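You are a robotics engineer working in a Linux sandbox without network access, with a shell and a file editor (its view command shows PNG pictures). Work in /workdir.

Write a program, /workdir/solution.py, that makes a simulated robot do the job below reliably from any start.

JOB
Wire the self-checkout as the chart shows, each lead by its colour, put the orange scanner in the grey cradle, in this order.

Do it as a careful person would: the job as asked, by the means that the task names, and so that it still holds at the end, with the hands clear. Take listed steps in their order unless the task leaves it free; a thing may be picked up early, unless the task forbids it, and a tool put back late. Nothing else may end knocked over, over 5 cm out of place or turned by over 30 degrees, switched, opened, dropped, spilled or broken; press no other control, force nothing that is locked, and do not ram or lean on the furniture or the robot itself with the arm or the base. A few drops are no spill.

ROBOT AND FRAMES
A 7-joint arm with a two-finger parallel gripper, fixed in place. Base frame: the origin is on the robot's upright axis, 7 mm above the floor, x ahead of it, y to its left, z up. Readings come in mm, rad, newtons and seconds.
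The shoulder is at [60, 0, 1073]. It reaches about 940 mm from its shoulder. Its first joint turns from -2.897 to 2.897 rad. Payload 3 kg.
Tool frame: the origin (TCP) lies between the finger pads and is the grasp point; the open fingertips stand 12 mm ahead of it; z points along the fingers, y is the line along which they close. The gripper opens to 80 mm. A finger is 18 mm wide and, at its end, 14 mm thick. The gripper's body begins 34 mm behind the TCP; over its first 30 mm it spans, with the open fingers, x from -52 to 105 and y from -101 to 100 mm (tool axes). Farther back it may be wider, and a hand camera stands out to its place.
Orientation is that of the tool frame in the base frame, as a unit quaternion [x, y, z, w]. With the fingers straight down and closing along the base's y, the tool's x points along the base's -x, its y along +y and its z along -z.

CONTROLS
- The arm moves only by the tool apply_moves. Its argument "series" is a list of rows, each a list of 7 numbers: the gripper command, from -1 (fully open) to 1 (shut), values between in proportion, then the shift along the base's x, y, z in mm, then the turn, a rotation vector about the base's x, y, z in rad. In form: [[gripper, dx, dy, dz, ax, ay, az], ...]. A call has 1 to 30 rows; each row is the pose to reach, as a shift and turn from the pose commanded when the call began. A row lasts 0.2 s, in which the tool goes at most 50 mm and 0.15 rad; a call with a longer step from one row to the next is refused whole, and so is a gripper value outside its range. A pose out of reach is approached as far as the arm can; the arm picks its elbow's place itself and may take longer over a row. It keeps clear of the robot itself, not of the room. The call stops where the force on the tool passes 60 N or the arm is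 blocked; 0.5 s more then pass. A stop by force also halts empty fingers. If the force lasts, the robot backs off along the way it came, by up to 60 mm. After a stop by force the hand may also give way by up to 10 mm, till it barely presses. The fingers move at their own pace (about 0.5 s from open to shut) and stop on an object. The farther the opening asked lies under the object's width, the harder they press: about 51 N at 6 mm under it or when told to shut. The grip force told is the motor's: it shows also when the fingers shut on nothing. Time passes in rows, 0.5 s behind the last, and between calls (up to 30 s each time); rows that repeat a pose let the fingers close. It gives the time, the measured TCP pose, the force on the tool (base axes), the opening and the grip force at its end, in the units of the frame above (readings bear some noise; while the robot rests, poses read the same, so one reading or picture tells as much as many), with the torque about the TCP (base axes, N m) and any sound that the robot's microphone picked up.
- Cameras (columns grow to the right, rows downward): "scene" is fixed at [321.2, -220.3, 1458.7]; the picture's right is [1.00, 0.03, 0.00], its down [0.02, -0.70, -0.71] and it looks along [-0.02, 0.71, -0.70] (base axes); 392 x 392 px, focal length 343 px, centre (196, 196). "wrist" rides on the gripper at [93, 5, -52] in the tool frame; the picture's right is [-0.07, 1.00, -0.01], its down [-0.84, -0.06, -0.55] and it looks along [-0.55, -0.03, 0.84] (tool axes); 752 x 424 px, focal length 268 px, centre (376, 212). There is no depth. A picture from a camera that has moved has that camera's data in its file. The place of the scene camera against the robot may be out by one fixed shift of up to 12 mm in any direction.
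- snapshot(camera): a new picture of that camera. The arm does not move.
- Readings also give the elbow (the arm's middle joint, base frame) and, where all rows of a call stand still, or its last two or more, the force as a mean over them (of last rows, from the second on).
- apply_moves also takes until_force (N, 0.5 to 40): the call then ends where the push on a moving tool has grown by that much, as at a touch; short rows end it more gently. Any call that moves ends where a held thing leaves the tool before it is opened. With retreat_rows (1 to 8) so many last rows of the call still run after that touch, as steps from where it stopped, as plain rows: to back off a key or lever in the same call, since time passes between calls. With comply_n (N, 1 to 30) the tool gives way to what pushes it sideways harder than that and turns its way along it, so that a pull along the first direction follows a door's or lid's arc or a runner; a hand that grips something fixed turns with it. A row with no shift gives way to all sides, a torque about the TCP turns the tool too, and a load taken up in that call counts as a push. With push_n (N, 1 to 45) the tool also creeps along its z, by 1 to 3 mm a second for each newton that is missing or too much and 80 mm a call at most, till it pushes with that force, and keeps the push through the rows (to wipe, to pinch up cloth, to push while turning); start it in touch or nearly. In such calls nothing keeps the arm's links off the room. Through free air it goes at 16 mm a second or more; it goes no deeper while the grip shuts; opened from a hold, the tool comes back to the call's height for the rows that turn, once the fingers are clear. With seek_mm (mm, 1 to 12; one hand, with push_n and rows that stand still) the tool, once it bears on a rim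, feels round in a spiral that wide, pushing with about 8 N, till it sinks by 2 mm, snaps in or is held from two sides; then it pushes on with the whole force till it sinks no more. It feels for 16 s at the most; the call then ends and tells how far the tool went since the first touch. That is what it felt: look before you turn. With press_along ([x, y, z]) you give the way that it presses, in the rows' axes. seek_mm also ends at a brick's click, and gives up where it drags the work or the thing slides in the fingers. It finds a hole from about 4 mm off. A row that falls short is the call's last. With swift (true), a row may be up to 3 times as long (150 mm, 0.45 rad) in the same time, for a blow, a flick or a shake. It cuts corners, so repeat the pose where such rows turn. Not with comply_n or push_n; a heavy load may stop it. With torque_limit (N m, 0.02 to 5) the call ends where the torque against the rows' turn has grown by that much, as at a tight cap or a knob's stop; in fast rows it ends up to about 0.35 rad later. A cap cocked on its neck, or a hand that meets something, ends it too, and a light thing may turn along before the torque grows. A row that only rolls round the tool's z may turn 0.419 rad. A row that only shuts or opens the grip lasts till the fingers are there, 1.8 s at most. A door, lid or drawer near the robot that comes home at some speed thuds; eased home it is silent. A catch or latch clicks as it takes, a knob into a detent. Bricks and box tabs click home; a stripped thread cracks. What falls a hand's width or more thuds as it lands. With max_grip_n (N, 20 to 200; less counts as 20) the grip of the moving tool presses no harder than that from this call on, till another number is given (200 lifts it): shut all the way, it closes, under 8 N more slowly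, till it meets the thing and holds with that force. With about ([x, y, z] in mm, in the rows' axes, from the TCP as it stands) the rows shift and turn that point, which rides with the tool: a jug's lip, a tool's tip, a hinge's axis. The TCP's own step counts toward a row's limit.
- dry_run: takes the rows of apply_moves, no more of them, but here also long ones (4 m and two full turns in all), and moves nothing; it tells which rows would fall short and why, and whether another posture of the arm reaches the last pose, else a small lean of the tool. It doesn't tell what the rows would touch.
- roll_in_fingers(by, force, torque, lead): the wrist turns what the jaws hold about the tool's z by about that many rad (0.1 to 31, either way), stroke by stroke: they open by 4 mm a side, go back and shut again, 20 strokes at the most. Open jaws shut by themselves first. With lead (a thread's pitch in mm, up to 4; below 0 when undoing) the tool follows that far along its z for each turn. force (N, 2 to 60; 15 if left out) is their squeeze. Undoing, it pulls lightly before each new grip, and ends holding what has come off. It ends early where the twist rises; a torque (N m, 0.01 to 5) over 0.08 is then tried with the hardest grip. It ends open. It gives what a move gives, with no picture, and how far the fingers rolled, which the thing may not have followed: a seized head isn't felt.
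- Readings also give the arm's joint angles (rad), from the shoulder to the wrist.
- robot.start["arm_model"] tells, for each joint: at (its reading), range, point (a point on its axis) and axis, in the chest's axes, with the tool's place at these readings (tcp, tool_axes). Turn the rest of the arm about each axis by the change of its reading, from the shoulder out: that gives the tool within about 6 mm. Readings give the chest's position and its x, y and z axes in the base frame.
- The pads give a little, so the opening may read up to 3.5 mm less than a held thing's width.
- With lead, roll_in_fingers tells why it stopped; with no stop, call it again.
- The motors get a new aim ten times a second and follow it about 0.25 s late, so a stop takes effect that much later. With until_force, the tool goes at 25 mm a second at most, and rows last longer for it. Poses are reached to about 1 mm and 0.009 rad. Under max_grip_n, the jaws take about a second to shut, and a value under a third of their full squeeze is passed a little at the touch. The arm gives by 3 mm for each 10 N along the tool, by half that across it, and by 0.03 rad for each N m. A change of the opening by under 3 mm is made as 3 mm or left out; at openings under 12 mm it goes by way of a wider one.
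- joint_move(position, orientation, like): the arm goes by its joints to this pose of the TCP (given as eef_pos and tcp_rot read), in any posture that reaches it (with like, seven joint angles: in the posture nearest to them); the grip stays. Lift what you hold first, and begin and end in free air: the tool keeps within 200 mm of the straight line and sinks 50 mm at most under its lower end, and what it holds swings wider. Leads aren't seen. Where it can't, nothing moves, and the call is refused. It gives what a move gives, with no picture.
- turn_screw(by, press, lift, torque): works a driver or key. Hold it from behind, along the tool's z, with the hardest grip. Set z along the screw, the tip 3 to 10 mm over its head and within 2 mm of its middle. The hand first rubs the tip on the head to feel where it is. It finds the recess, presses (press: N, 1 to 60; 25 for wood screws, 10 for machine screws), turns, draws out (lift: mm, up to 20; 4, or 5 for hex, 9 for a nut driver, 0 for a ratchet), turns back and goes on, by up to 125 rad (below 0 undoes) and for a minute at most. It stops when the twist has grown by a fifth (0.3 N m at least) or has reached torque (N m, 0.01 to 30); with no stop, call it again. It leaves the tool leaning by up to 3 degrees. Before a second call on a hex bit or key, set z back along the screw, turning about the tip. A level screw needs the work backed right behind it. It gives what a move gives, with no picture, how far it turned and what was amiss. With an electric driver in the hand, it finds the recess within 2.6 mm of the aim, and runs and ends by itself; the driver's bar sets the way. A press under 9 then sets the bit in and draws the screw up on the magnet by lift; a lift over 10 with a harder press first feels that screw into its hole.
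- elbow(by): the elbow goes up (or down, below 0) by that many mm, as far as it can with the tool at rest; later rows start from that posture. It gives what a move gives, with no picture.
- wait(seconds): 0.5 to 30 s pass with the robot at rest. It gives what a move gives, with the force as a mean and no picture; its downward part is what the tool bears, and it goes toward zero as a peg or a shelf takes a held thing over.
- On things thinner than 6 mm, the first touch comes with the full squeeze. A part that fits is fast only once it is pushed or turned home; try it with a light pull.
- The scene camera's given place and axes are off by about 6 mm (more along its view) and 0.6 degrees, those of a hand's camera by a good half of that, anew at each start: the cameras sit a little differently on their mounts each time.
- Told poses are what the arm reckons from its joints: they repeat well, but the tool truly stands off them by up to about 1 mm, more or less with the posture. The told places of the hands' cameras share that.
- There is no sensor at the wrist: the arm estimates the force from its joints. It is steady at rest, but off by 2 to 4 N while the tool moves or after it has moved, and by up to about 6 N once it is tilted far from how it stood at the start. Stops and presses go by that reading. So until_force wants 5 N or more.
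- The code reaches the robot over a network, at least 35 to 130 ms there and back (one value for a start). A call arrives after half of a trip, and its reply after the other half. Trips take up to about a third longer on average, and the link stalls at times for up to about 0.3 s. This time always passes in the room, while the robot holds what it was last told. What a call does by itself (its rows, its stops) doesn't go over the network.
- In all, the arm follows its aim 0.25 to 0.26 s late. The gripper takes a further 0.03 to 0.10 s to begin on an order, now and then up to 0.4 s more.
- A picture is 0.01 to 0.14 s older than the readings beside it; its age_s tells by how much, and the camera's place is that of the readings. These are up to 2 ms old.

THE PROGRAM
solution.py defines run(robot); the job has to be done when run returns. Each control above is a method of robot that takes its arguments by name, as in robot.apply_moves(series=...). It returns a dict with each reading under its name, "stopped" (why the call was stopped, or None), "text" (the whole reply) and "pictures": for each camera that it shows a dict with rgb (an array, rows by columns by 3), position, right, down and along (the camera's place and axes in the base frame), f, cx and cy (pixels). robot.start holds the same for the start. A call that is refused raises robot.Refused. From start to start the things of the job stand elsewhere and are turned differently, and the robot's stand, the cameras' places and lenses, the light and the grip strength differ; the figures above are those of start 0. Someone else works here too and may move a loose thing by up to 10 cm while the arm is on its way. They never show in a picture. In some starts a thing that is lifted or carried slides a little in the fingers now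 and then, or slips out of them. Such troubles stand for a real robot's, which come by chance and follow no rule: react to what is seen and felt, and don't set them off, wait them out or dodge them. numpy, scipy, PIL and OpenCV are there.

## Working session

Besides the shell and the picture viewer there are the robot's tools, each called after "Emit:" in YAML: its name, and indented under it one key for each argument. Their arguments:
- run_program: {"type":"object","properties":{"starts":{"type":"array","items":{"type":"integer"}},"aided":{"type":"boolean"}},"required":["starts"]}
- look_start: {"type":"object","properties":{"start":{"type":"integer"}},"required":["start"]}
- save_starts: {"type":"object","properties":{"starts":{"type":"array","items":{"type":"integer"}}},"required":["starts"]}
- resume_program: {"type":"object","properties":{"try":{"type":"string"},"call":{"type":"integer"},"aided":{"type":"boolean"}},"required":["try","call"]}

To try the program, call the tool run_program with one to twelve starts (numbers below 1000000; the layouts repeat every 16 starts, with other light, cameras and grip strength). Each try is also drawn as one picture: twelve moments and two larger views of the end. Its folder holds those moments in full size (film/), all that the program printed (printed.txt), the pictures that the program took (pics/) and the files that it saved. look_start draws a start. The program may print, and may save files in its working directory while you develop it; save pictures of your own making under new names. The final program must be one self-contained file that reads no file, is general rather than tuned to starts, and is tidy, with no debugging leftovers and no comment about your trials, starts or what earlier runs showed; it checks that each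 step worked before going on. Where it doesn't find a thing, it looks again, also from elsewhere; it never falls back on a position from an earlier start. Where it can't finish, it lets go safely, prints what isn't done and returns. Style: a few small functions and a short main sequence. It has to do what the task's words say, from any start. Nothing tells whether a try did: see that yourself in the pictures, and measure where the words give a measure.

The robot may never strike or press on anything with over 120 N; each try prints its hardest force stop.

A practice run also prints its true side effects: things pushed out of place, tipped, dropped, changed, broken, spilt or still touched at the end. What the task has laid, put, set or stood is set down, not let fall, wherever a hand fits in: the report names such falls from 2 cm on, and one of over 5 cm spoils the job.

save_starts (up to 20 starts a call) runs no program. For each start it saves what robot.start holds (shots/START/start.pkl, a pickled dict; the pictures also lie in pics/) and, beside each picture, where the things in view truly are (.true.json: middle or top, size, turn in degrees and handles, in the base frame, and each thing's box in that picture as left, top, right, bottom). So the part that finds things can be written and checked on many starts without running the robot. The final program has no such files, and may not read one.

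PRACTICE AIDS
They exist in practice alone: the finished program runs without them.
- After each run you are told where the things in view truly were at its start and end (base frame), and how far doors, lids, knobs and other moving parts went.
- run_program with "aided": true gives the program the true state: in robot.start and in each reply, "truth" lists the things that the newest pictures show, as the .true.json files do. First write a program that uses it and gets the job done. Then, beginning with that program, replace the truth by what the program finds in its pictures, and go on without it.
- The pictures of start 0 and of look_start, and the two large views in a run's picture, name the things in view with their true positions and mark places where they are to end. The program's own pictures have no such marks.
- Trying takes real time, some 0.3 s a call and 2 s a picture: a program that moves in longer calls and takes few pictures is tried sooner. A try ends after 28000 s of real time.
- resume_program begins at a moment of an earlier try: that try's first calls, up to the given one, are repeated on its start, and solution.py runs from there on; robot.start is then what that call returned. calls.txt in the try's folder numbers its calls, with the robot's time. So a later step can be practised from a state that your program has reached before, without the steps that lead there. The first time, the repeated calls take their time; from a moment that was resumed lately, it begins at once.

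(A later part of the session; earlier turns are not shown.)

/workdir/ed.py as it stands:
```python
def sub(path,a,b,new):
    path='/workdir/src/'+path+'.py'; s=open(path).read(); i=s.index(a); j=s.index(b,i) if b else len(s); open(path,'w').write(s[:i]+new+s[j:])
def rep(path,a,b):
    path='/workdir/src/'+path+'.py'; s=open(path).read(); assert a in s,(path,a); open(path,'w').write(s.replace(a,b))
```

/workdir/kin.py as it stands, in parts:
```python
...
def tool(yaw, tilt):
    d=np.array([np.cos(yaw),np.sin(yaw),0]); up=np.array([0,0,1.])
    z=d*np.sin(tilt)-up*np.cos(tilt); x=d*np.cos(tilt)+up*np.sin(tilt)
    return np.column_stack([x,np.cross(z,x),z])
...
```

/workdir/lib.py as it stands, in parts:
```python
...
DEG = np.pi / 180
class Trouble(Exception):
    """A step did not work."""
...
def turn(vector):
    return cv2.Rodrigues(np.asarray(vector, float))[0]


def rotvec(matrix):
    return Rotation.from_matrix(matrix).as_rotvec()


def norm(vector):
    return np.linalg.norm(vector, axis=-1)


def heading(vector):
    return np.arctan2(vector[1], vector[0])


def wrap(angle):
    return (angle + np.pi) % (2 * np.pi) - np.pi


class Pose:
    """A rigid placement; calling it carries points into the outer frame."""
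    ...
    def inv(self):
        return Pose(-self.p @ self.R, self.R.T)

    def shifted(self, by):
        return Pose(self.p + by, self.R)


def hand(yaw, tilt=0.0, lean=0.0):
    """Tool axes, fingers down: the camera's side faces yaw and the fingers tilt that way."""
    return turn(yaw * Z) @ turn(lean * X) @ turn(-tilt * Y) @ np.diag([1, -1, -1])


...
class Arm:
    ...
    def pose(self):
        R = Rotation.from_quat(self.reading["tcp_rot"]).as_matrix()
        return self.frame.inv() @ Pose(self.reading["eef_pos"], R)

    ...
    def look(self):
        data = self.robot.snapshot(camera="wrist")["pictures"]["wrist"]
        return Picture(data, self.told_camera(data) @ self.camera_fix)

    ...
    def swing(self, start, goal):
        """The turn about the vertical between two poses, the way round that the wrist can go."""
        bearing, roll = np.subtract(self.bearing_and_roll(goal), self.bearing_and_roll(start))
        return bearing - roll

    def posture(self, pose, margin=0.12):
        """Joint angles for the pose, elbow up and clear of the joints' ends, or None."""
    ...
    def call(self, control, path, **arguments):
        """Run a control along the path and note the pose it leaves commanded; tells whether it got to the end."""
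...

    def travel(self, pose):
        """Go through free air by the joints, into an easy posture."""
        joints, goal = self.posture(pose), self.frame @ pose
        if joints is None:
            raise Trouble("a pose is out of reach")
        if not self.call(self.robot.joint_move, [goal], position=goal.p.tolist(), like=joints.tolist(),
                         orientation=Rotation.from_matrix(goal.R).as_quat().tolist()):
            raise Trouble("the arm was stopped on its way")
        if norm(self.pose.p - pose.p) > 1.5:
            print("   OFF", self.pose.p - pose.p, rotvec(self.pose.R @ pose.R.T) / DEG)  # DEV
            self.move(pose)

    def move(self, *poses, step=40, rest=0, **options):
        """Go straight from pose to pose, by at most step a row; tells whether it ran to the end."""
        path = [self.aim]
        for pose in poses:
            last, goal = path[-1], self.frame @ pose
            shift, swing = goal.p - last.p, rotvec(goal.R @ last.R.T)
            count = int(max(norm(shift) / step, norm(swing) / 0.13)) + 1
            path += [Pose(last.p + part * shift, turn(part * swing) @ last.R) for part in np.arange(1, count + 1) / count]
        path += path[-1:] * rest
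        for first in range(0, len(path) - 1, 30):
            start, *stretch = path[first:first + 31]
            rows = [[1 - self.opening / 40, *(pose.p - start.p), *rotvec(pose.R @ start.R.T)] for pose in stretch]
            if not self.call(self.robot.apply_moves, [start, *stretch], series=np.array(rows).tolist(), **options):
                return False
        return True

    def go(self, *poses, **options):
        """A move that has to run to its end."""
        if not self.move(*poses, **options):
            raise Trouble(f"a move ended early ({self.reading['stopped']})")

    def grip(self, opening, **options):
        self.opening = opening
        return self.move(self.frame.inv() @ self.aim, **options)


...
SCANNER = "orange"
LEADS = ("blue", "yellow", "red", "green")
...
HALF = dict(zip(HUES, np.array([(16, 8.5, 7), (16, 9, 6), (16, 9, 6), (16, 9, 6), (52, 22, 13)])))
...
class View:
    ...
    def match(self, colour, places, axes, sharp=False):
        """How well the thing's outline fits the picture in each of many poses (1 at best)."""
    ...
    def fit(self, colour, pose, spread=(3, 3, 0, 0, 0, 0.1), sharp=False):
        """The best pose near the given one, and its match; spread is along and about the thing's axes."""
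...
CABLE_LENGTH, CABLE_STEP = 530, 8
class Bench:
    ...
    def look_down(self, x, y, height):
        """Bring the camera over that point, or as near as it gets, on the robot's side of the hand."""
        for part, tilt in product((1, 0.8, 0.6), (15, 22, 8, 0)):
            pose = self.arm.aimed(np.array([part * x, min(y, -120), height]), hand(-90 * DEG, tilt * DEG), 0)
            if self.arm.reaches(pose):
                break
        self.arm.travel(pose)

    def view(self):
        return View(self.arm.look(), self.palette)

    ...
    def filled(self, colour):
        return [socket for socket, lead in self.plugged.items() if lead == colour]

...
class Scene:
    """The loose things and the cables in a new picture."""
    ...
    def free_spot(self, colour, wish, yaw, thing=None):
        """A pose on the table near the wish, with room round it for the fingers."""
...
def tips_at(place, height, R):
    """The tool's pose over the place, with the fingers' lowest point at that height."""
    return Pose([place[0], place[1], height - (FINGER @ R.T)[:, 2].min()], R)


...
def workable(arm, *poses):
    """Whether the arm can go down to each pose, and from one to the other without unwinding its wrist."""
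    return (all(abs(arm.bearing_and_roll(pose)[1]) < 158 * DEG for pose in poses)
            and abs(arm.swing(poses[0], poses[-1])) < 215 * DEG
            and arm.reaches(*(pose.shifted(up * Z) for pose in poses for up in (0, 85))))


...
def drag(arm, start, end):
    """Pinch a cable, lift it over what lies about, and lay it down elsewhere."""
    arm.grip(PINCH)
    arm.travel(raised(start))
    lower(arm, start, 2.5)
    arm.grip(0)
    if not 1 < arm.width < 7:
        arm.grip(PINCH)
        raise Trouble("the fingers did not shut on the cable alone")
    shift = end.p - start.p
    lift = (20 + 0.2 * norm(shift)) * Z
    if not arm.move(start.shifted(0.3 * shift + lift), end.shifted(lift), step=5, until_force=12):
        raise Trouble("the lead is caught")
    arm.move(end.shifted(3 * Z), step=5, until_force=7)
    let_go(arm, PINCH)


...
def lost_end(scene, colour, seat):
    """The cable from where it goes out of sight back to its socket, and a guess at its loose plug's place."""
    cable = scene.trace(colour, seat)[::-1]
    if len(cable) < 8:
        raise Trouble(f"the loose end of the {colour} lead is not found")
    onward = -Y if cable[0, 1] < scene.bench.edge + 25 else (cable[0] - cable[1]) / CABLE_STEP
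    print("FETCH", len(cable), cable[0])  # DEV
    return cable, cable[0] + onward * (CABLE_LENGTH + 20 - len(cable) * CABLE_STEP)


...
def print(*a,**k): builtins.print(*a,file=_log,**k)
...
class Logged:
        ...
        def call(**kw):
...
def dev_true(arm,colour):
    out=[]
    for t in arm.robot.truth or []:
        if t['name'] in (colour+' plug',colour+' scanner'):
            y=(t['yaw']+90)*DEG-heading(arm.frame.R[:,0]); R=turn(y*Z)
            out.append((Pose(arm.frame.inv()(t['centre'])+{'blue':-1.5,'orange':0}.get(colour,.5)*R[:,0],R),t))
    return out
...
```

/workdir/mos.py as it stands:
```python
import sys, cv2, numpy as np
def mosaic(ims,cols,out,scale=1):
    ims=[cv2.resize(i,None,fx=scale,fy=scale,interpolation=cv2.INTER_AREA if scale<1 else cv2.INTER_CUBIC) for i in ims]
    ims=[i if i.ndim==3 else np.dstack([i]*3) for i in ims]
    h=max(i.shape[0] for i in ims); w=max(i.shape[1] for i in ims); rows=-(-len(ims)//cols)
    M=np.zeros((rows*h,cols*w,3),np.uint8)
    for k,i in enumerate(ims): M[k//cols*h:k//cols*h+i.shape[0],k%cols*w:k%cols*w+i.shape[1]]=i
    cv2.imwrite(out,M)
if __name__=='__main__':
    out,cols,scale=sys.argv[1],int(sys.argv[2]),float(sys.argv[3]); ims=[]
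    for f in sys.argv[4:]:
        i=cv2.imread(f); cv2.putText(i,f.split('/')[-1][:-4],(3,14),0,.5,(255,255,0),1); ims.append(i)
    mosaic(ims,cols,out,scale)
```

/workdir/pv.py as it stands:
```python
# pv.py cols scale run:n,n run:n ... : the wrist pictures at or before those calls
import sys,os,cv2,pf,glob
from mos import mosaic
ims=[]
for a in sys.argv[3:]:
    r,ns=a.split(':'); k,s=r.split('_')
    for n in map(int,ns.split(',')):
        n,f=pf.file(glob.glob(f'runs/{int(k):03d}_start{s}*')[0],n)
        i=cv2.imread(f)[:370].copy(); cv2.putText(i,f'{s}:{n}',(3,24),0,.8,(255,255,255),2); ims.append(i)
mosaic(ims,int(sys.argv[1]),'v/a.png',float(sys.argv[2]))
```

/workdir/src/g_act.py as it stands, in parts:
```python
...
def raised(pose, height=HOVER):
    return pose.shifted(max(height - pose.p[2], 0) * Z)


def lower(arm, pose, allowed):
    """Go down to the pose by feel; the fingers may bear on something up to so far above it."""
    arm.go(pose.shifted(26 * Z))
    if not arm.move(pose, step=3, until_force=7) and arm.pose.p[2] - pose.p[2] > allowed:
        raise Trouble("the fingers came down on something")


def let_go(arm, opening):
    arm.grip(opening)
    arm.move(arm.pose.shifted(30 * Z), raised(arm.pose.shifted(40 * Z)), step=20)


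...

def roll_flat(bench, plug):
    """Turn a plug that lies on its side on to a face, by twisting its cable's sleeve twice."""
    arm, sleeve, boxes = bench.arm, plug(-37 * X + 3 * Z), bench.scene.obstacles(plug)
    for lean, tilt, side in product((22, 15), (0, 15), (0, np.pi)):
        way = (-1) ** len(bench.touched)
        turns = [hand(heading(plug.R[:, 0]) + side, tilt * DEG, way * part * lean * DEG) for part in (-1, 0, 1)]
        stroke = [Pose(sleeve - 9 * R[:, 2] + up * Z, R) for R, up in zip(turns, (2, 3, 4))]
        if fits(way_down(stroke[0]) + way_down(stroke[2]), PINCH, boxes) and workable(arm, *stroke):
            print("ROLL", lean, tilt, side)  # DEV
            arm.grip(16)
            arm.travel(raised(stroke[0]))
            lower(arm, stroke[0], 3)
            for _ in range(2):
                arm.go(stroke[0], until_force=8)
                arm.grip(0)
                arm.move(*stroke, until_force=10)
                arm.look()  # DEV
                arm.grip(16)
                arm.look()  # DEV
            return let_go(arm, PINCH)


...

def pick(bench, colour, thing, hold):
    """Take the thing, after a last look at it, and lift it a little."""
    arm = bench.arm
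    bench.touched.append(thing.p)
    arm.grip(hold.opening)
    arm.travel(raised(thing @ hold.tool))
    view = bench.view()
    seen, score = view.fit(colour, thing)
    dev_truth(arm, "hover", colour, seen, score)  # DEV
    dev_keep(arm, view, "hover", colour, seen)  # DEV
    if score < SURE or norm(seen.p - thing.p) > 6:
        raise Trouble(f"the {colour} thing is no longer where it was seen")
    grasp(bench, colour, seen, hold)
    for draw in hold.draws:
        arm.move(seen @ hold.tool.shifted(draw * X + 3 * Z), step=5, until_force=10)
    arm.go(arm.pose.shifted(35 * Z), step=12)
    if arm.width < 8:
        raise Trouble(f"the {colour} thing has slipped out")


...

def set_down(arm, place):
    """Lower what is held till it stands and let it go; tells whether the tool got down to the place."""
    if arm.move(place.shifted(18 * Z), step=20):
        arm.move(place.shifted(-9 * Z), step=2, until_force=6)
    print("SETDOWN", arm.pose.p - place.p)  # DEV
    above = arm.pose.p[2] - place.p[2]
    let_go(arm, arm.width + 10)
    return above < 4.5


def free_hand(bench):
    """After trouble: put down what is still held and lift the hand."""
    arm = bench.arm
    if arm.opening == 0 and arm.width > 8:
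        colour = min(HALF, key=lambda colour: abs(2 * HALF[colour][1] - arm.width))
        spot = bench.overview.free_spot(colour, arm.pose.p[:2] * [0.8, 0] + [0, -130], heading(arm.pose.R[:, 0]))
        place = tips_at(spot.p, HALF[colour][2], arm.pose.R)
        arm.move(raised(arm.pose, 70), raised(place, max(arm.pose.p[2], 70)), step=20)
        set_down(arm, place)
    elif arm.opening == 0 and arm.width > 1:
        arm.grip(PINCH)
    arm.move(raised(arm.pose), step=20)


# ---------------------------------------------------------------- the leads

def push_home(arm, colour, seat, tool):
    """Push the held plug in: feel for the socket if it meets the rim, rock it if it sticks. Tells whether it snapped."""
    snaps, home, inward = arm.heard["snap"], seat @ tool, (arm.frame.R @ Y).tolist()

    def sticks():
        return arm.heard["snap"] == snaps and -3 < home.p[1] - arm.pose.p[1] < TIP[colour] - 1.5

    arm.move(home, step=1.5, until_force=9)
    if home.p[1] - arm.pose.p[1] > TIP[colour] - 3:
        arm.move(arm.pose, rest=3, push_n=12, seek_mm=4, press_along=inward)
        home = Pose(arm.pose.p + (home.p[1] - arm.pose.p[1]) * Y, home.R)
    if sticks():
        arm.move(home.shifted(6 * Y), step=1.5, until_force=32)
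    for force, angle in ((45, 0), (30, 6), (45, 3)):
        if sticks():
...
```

View /workdir/v/a.png

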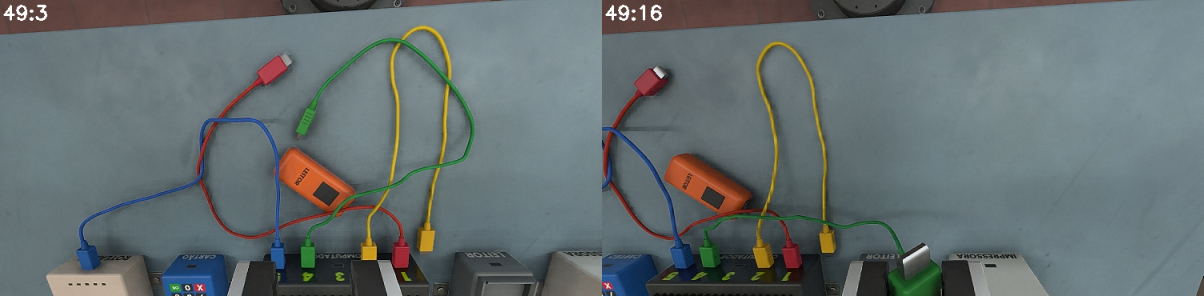

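```bash
cd /workdir && cat > e1.py <<'E'
from ed import *
sub('g_act','def roll_flat','def pick','''def set_down(arm, place):
    """Lower what is held till it stands and let it go; tells whether the tool got down to the place."""
    if arm.move(place.shifted(16 * Z), step=5, until_force=9):
        arm.move(place.shifted(-9 * Z), step=2, until_force=6)
    print("SETDOWN", arm.pose.p - place.p)  # DEV
    above = arm.pose.p[2] - place.p[2]
    let_go(arm, max(arm.width + 10, 32))
    return above < 4.5


def lay_aside(bench, colour, wish, swing=0):
    """Put what is held on a free spot near the wish, turned by the swing if the wrist allows."""
    arm, height = bench.arm, max(bench.arm.pose.p[2], 65)
    spot = bench.overview.free_spot(colour, wish, heading(arm.pose.R[:, 0]) + swing).p
    place = tips_at(spot, HALF[colour][2], turn(swing * Z) @ arm.pose.R)
    if not workable(arm, arm.pose, place):
        place.R = arm.pose.R
    arm.move(raised(arm.pose, height), raised(place, height), step=10, until_force=12)
    set_down(arm, tips_at(arm.pose.p, HALF[colour][2], arm.pose.R))


def grasp(bench, colour, thing, hold):
    """From above the thing, go down and shut the fingers on it, gently at first."""
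    arm = bench.arm
    lower(arm, thing @ hold.tool.shifted(hold.entry * X), 1.5)
    if hold.entry:
        arm.go(thing @ hold.tool, step=3, until_force=8)
    shut = arm.grip(0, max_grip_n=20)
    _, flat, on_its_side = abs(arm.width + 0.9 - 2 * HALF[colour]) < 1.2
    if shut and flat and arm.grip(0, max_grip_n=200):
        return
    print("WIDTH", arm.width * 10)  # DEV
    if on_its_side and bench.filled(colour):
        # Stretched out from its plugged end, the cable loses the twist that holds the plug on its side.
        x = bench.sockets[bench.filled(colour)[0]][0]
        away = -np.sign(x - 150 * thing.R[0, 0])
        lay_aside(bench, colour, [x + 440 * away, -190], np.clip(wrap(heading(away * X) - heading(thing.R[:, 0])), -2, 2))
    arm.grip(max(arm.opening, hold.opening), max_grip_n=200)
    raise Trouble(f"the fingers did not shut squarely on the {colour} thing")


''')
s=open('src/g_act.py').read(); i=s.rindex('def set_down'); j=s.index('    elif arm.opening == 0 and arm.width > 1')
open('src/g_act.py','w').write(s[:i]+'''def free_hand(bench):
    """After trouble: put down what is still held and lift the hand."""
    arm = bench.arm
    if arm.opening == 0 and arm.width > 8:
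        lay_aside(bench, SCANNER if arm.width > 30 else LEADS[0], [0.8 * arm.pose.p[0], -130])
'''+s[j:])
rep('g_act','norm(seen.p - thing.p) > 6','norm(seen.p - thing.p) > 9')
rep('g_act','''    seen, score = view.fit(colour, thing)
''','''    seen, score = view.fit(colour, thing)
    moved = thing.inv()(seen.p)
''')
rep('g_act','norm(seen.p - thing.p) > 9','norm(moved) > 9')
rep('g_act','''    grasp(bench, colour, seen, hold)
''','''    seen = seen @ Pose(-moved * X)  # along the slanting view, the look from above is the better
    grasp(bench, colour, seen, hold)
''')
E
python3 - <<'E'
import re,glob,numpy as np
# compare along-axis error of close look vs hover
A=[]
for f in glob.glob('/workdir/runs/01[34]*/log.txt'):
    last=None
    for l in open(f):
        if l.startswith('  scene'): last=l
        m=re.match(r'  ~hover (\w)\w+ at \[(.*?)\].*true-off \[(.*?)\].*tilt (\d+) h (\d+)',l)
        if m:
            p=np.array(eval(m[2])); off=eval(m[3]); c=[np.array(eval(x)) for x in re.findall(m[1]+r'\((.*?)/',last.replace('-0,','0,').replace('-0/','0/'))]
            q=min(c,key=lambda q:np.hypot(*(q[:2]-p[:2]))); a=np.radians(q[2]); d=(p[:2]-q[:2])@[np.cos(a),np.sin(a)]
            if m[1]!='o': A.append((off[0],off[0]+d,off[2]))
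A=np.array(A); print(len(A),A.mean(0),A.std(0)); print(A[abs(A).max(1)>2.2].round(1).tolist())
E
```

```text
102 [-1.39117647 -0.83382929  0.19411765] [2.71589739 2.46963594 1.04888583]
[[-2.4, -0.6, 1.8], [-2.6, -1.4, 1.8], [-2.4, -1.4, 0.6], [-2.3, -1.3, 0.6], [-6.7, -2.5, 3.9], [-5.6, -1.7, 3.9], [-5.3, -2.3, 4.9], [-3.8, -0.6, 3.5], [-3.0, 0.1, 3.5], [-2.4, 1.6, 1.5], [-2.3, -1.1, -0.3], [-11.9, -11.3, 0.7], [-12.1, -10.6, 0.7], [-12.5, -12.2, 0.7], [-11.7, -11.5, 0.7], [-12.2, -10.6, 0.7]]
```

```bash
cd /workdir && python3 e1.py && ./mk && echo "dict(run='014_start49',steps=['green']*3,**{'in':'23568'})" > resume.txt
```

```text
(no output)
```

Emit:
resume_program:
  try: "014_start49"
  call: 299
  aided: true

```text
start 49: the program ran to its end; ended at 591 s after 54 calls; force stops 0; side effects: none; picture: runs/019_start49/film.png
truly, at the start (base frame, mm): red lead middle [572.0, 84.0, 743.0]; red plug middle [457.0, 189.0, 745.0], turned 30.0 degrees; red plug middle [505.0, 216.0, 745.0], turned 31.0 degrees; yellow lead middle [231.0, 486.0, 744.0]; yellow plug middle [374.0, 410.0, 745.0], turned -93.0 degrees; yellow plug middle [379.0, 492.0, 745.0], turned -104.0 degrees; green lead middle [165.0, 466.0, 745.0]; green plug middle [208.0, 306.0, 745.0], turned -164.0 degrees; green plug middle [216.0, 358.0, 747.0], turned 170.0 degrees; blue lead middle [502.0, 152.0, 742.0]; blue plug middle [358.0, 210.0, 746.0], turned 58.0 degrees; blue plug middle [387.0, 256.0, 746.0], turned 58.0 degrees; orange scanner middle [542.0, 300.0, 752.0], turned 29.0 degrees; grey cradle top [415.0, 578.0, 785.0], turned -44.0 degrees
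truly, at the end (base frame, mm): red lead middle [511.0, 259.0, 751.0]; red plug middle [403.0, 148.0, 745.0], turned 77.0 degrees; red plug middle [445.0, 436.0, 769.0], turned -43.0 degrees; yellow lead middle [336.0, 333.0, 746.0]; yellow plug middle [474.0, 408.0, 769.0], turned -42.0 degrees; yellow plug middle [411.0, 460.0, 745.0], turned -44.0 degrees; green lead middle [511.0, 153.0, 760.0]; green plug middle [685.0, -16.0, 749.0], turned 145.0 degrees; green plug middle [532.0, 352.0, 768.0], turned -42.0 degrees; blue lead middle [556.0, 182.0, 762.0]; blue plug middle [561.0, 328.0, 769.0], turned -46.0 degrees; blue plug middle [753.0, 144.0, 769.0], turned -44.0 degrees; orange scanner middle [457.0, 293.0, 752.0], turned 8.0 degrees; grey cradle top [415.0, 578.0, 785.0], turned -44.0 degrees
RESULT 5 False
```

```bash
cd /workdir && ./sm runs/019*; awk '/#186 /,/#196 /' runs/014_start49/log.txt | ./lg | cut -c1-130
```

```text
019_start49 #2 green [36 -188] 63 terminal | H 0 -3 1 30 0 B10 | WIDTH 121 | SETDOWN [0 0 -5] | !#17 fingers did not shut squarely on green thing | #20 green [415 -162] 8 terminal | H 0 -3 1 30 0 B10 | WIDTH 121 | SETDOWN [0 0 -5] | !#34 fingers did not shut squarely on green thing | #37 green [432 -116] 14 terminal | H 0 -3 1 30 0 B10 | WIDTH 121 | SETDOWN [-1 0 -5] | !#51 fingers did not shut squarely on green thing | RESULT 5 False 591
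   #186 apply t=296.9 p=[11.9 -271.6 12.2] F=[0.2 -2.1 0.6] w=20.1/0.0 {'until_force': 7} 9
   #187 apply t=297.9 p=[11.3 -271.7 12.3] F=[0.4 -1.4 0.7] w=2.8/47.9 1
   #188 apply t=304.5 p=[92.2 -191.0 92.3] F=[-0.5 -1.7 -0.4] w=2.8/47.7 {'until_force': 12} 30
   #189 apply t=311.1 p=[196.1 -87.3 91.9] F=[0.4 -1.1 0.5] w=2.8/48.5 {'until_force': 12} 30
   #190 apply t=313.3 p=[223.0 -59.5 92.0] F=[-0.1 -1.5 0.6] w=2.8/47.7 {'until_force': 12} 8
   #191 apply t=317.1 p=[223.0 -59.3 15.9] F=[-0.6 -1.3 2.2] w=2.8/47.9 {'until_force': 7} 16
   #192 apply t=318.1 p=[222.9 -59.5 16.1] F=[-0.7 -1.5 1.1] w=19.8/0.1 1
   #193 apply t=319.7 p=[222.9 -59.7 100.1] F=[0.1 -1.7 -0.1] w=19.8/0.1 5
   #194 joint t=322.4 p=[-0.5 -146.4 257.6] F=[0.7 0.4 0.3] w=19.8/0.1 0
  scene y(-121,-27,97/87) r(93,-216,-153/92) o(27,-111,142/79)
   #196 joint t=325.1 p=[-249.6 -145.7 257.6] F=[-0.4 -0.8 0.4] w=19.8/0.1 0
```

```bash
cd /workdir && cat > resume.txt <<'E'
dict(run='014_start49',**{'in':'23568'},code='''
def get(b,tag,x=30):
    b.look_down(x,-215,250); b.arm.look(); T=[t for t in dev_true(b.arm,'green') if t[0].p[1]<-60]; p,t=T[0]
    print('ROLL',tag,p.p,t['yaw'],t['tilt'],t['foot_top_z'][1]-t['foot_top_z'][0]); s=Scene(b).things['green'][0]
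    return Pose(p.p*[1,1,0],s.R)
for way in (1,-1):
    p=get(b,'x'); arm.grip(30); s=tips_at(p.p,2,hand(heading(p.R[:,0]))); arm.travel(raised(s)); lower(arm,s,3); arm.grip(0); print('ROLL',arm.width)
    P=[Pose([30,-150,190],hand(90*DEG,0,way*a*DEG)) for a in (0,40,80,120)]
    print('ROLL',arm.move(s.shifted(40*Z),*P,step=20),np.arccos(-arm.pose.R[2,2])/DEG); arm.look()
    arm.move(*P[1::-1]); set_down(arm,tips_at([30,-170],2,hand(90*DEG,0,way*15*DEG)))
get(b,'end')
''')
E
```

```text
(no output)
```

Emit:
resume_program:
  try: "014_start49"
  call: 299
  aided: true

```text
start 49: the program ran to its end; ended at 543 s after 25 calls; force stops 0; side effects: none; picture: runs/020_start49/film.png
truly, at the start (base frame, mm): red lead middle [572.0, 84.0, 743.0]; red plug middle [457.0, 189.0, 745.0], turned 30.0 degrees; red plug middle [505.0, 216.0, 745.0], turned 31.0 degrees; yellow lead middle [231.0, 486.0, 744.0]; yellow plug middle [374.0, 410.0, 745.0], turned -93.0 degrees; yellow plug middle [379.0, 492.0, 745.0], turned -104.0 degrees; green lead middle [165.0, 466.0, 745.0]; green plug middle [208.0, 306.0, 745.0], turned -164.0 degrees; green plug middle [216.0, 358.0, 747.0], turned 170.0 degrees; blue lead middle [502.0, 152.0, 742.0]; blue plug middle [358.0, 210.0, 746.0], turned 58.0 degrees; blue plug middle [387.0, 256.0, 746.0], turned 58.0 degrees; orange scanner middle [542.0, 300.0, 752.0], turned 29.0 degrees; grey cradle top [415.0, 578.0, 785.0], turned -44.0 degrees
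truly, at the end (base frame, mm): red lead middle [511.0, 261.0, 752.0]; red plug middle [400.0, 162.0, 745.0], turned 78.0 degrees; red plug middle [445.0, 436.0, 769.0], turned -42.0 degrees; yellow lead middle [326.0, 348.0, 746.0]; yellow plug middle [474.0, 408.0, 769.0], turned -42.0 degrees; yellow plug middle [413.0, 463.0, 745.0], turned -48.0 degrees; green lead middle [354.0, 285.0, 758.0]; green plug middle [421.0, 244.0, 751.0], turned 148.0 degrees; green plug middle [530.0, 353.0, 768.0], turned -47.0 degrees; blue lead middle [558.0, 182.0, 762.0]; blue plug middle [561.0, 328.0, 769.0], turned -46.0 degrees; orange scanner middle [458.0, 294.0, 752.0], turned 9.0 degrees; grey cradle top [415.0, 578.0, 785.0], turned -44.0 degrees
```

```bash
cd /workdir && ./sm runs/020*; python3 pv.py 4 .5 19_49:20,54 20_49:$(grep -o '#[0-9]* snap' runs/020_start49/log.txt | tr -d '#a-z ' | awk 'NR%3!=1' | head -5 | paste -sd,)
```

```text
020_start49 ROLL x [36 -189 10] -161 85 23 | ROLL 11 | ROLL True 120 | SETDOWN [0 0 0] | ROLL x [35 -171 13] 151 83 27 | Not done: fingers came down on something
```

View /workdir/v/a.png

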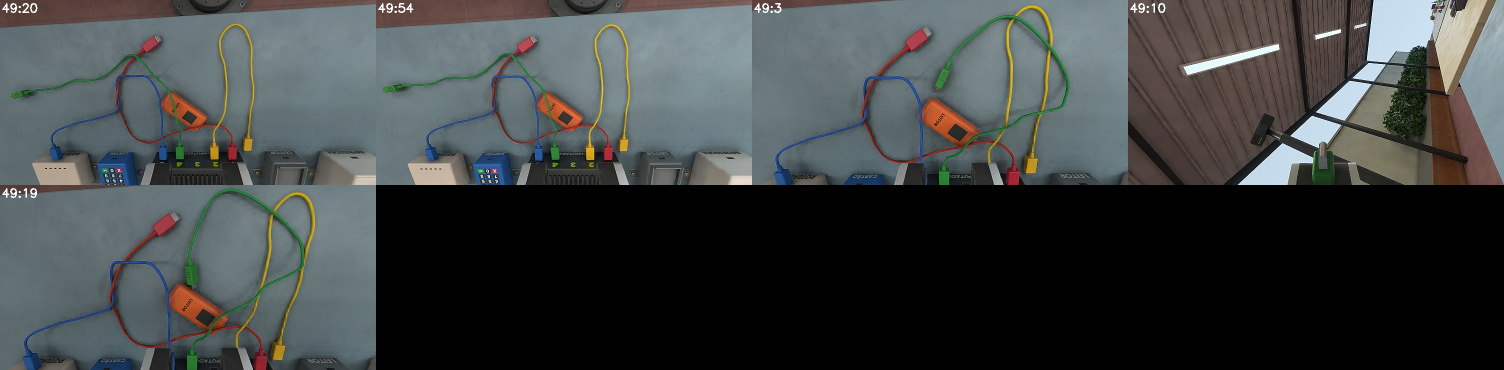

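```bash
cd /workdir && cat > e1.py <<'E'
from ed import *
sub('g_act','def lay_aside','def grasp','''def lay_at(arm, spot, swing=0):
    """Put what is held down at the spot or as near as its cable lets it, turned by as much of the swing as can be."""
    start = raised(arm.pose, 65)
    ends = [Pose([*spot[:2], start.p[2]], turn(part * swing * Z) @ start.R) for part in (1, 0.75, 0.5, 0)]
    arm.move(start, next((end for end in ends if workable(arm, start, end)), ends[-1]), step=10, until_force=10)
    set_down(arm, tips_at(arm.pose.p, 6, arm.pose.R))


''')
sub('g_act','        away = -np.sign','    arm.grip(max(arm.opening','''        lay_at(arm, [x - 495 * np.sign(x), -185], wrap(heading(-x * X) - heading(thing.R[:, 0])))
''')
rep('g_act','''        lay_aside(bench, SCANNER if arm.width > 30 else LEADS[0], [0.8 * arm.pose.p[0], -130])
''','''        kind, wish = SCANNER if arm.width > 30 else LEADS[0], [0.8 * arm.pose.p[0], -130]
        lay_at(arm, bench.overview.free_spot(kind, wish, heading(arm.pose.R[:, 0])).p)
''')
E
python3 e1.py && ./mk && echo "dict(run='014_start49',steps=['green']*3,**{'in':'23568'})" > resume.txt
```

```text
(no output)
```

Emit:
resume_program:
  try: "014_start49"
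  call: 299
  aided: true

```text
start 49: the program ran to its end; ended at 609 s after 63 calls; force stops 0; side effects: none; picture: runs/021_start49/film.png
truly, at the start (base frame, mm): red lead middle [572.0, 84.0, 743.0]; red plug middle [457.0, 189.0, 745.0], turned 30.0 degrees; red plug middle [505.0, 216.0, 745.0], turned 31.0 degrees; yellow lead middle [231.0, 486.0, 744.0]; yellow plug middle [374.0, 410.0, 745.0], turned -93.0 degrees; yellow plug middle [379.0, 492.0, 745.0], turned -104.0 degrees; green lead middle [165.0, 466.0, 745.0]; green plug middle [208.0, 306.0, 745.0], turned -164.0 degrees; green plug middle [216.0, 358.0, 747.0], turned 170.0 degrees; blue lead middle [502.0, 152.0, 742.0]; blue plug middle [358.0, 210.0, 746.0], turned 58.0 degrees; blue plug middle [387.0, 256.0, 746.0], turned 58.0 degrees; orange scanner middle [542.0, 300.0, 752.0], turned 29.0 degrees; grey cradle top [415.0, 578.0, 785.0], turned -44.0 degrees
truly, at the end (base frame, mm): red lead middle [509.0, 262.0, 751.0]; red plug middle [396.0, 165.0, 745.0], turned 78.0 degrees; red plug middle [445.0, 436.0, 769.0], turned -43.0 degrees; yellow lead middle [333.0, 336.0, 746.0]; yellow plug middle [474.0, 408.0, 769.0], turned -42.0 degrees; yellow plug middle [411.0, 460.0, 745.0], turned -44.0 degrees; green lead middle [472.0, 239.0, 761.0]; green plug middle [647.0, 242.0, 768.0], turned 136.0 degrees; green plug middle [530.0, 354.0, 768.0], turned -48.0 degrees; blue lead middle [552.0, 185.0, 760.0]; blue plug middle [561.0, 328.0, 769.0], turned -46.0 degrees; blue plug middle [753.0, 144.0, 769.0], turned -44.0 degrees; orange scanner middle [457.0, 293.0, 752.0], turned 8.0 degrees; grey cradle top [415.0, 578.0, 785.0], turned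 -44.0 degrees
RESULT 6 False
```

```bash
cd /workdir && ./sm runs/021*
```

```text
021_start49 #2 green [36 -188] 63 terminal | H 0 -3 1 30 0 B10 | WIDTH 121 | SETDOWN [0 0 -5] | !#17 fingers did not shut squarely on green thing | #22 green [-430 -175] 165 terminal | H 0 -3 1 30 0 B10 | WIDTH 115 | SETDOWN [0 0 -5] | !#36 fingers did not shut squarely on green thing | #41 green [-442 -187] -155 terminal | H 0 -3 1 30 0 B10 | ok | RESULT 6 False 608
```

```bash
cd /workdir && cat > e1.py <<'E'
from ed import *
rep('g_act','''    lift = (20 + 0.2 * norm(shift)) * Z
    if not arm.move(start.shifted(0.3 * shift + lift), end''','''    lift, inward = (24 + norm(shift) ** 2 / 800) * Z, max(shift[1], 0) * Y
    if not arm.move(start.shifted(0.3 * shift + 0.6 * inward + lift), end''')
rep('g_act','''    return cable, cable[0] + onward * (CABLE_LENGTH + 20 - len(cable) * CABLE_STEP)''','''    beyond = cable[0] + np.outer((3, 2, 1), onward) * CABLE_STEP
    return np.vstack([beyond, cable]), cable[0] + onward * (CABLE_LENGTH + 20 - len(cable) * CABLE_STEP)''')
E
python3 e1.py && ./mk && echo "dict(run='014_start49',steps=['green']*3,**{'in':'23568'})" > resume.txt; grep -n -A3 "PUSH \[ 0.0" runs/014_start49/log.txt | cut -c1-60 | grep '#17'
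```

```text
235-   #173 apply t=271.8 (1.0) p=[40.5, -20.3, 37.4] F=[1.1
236-   #174 apply t=273.1 (1.1) p=[39.8, -19.7, 99.9] F=[0.3
237-   #175 joint t=278.1 (3.1) p=[-0.1, -146.8, 258.1] F=[-
```

Emit:
resume_program:
  try: "014_start49"
  call: 174
  aided: true

```text
start 49: the program ran to its end; ended at 382 s after 51 calls; force stops 0; side effects: none; picture: runs/022_start49/film.png
truly, at the start (base frame, mm): red lead middle [572.0, 84.0, 743.0]; red plug middle [457.0, 189.0, 745.0], turned 30.0 degrees; red plug middle [505.0, 216.0, 745.0], turned 31.0 degrees; yellow lead middle [231.0, 486.0, 744.0]; yellow plug middle [374.0, 410.0, 745.0], turned -93.0 degrees; yellow plug middle [379.0, 492.0, 745.0], turned -104.0 degrees; green lead middle [165.0, 466.0, 745.0]; green plug middle [208.0, 306.0, 745.0], turned -164.0 degrees; green plug middle [216.0, 358.0, 747.0], turned 170.0 degrees; blue lead middle [502.0, 152.0, 742.0]; blue plug middle [358.0, 210.0, 746.0], turned 58.0 degrees; blue plug middle [387.0, 256.0, 746.0], turned 58.0 degrees; orange scanner middle [542.0, 300.0, 752.0], turned 29.0 degrees; grey cradle top [415.0, 578.0, 785.0], turned -44.0 degrees
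truly, at the end (base frame, mm): red lead middle [518.0, 267.0, 754.0]; red plug middle [433.0, 172.0, 745.0], turned 74.0 degrees; red plug middle [445.0, 437.0, 769.0], turned -43.0 degrees; yellow lead middle [335.0, 328.0, 747.0]; yellow plug middle [473.0, 409.0, 769.0], turned -48.0 degrees; yellow plug middle [407.0, 455.0, 745.0], turned -37.0 degrees; green lead middle [564.0, 180.0, 761.0]; green plug middle [407.0, 107.0, 745.0], turned -84.0 degrees; green plug middle [532.0, 352.0, 770.0], turned -40.0 degrees; blue lead middle [588.0, 181.0, 761.0]; blue plug middle [562.0, 327.0, 769.0], turned -44.0 degrees; blue plug middle [753.0, 144.0, 769.0], turned -44.0 degrees; orange scanner middle [456.0, 294.0, 752.0], turned 8.0 degrees; grey cradle top [415.0, 578.0, 785.0], turned -44.0 degrees
RESULT 5 False
```

```bash
cd /workdir && ./sm runs/022*; rm resume.txt
```

```text
022_start49 FETCH 36 [9 -296 3] | DRAG green 4 slack 248 [9 -296] [212 212] tilt 0 | REFUSED joint_move it found no way there; nothing moved {'positi | !#9 a move was refused (it found no way there; nothing moved) | FETCH 36 [9 -296 3] | DRAG green 8 slack 216 [11 -264] [115 199] tilt 0 | FETCH 37 [68 -292 3] | DRAG green 4 slack 256 [68 -292] [212 212] tilt 0 | RESULT 5 False 382
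```

```bash
cd /workdir && cat > e1.py <<'E'
from ed import *
sub('b_arm','    def travel','    def move','''    def travel(self, pose):
        """Go through free air by the joints, into an easy posture; where they find no way, go straight."""
        joints, goal, start = self.posture(pose), self.frame @ pose, self.pose
        if joints is None:
            raise Trouble("a pose is out of reach")
        try:
            arrived = self.call(self.robot.joint_move, [goal], position=goal.p.tolist(), like=joints.tolist(),
                                orientation=Rotation.from_matrix(goal.R).as_quat().tolist())
        except Trouble:
            arrived = self.move(Pose((start.p + pose.p) / 2, turn(self.swing(start, pose) / 2 * Z) @ start.R), pose)
        if not arrived:
            raise Trouble("the arm was stopped on its way")
        if norm(self.pose.p - pose.p) > 1.5:
            print("   OFF", self.pose.p - pose.p, rotvec(self.pose.R @ pose.R.T) / DEG)  # DEV
            self.move(pose)

''')
E
python3 e1.py && ./mk
```

```text
(no output)
```

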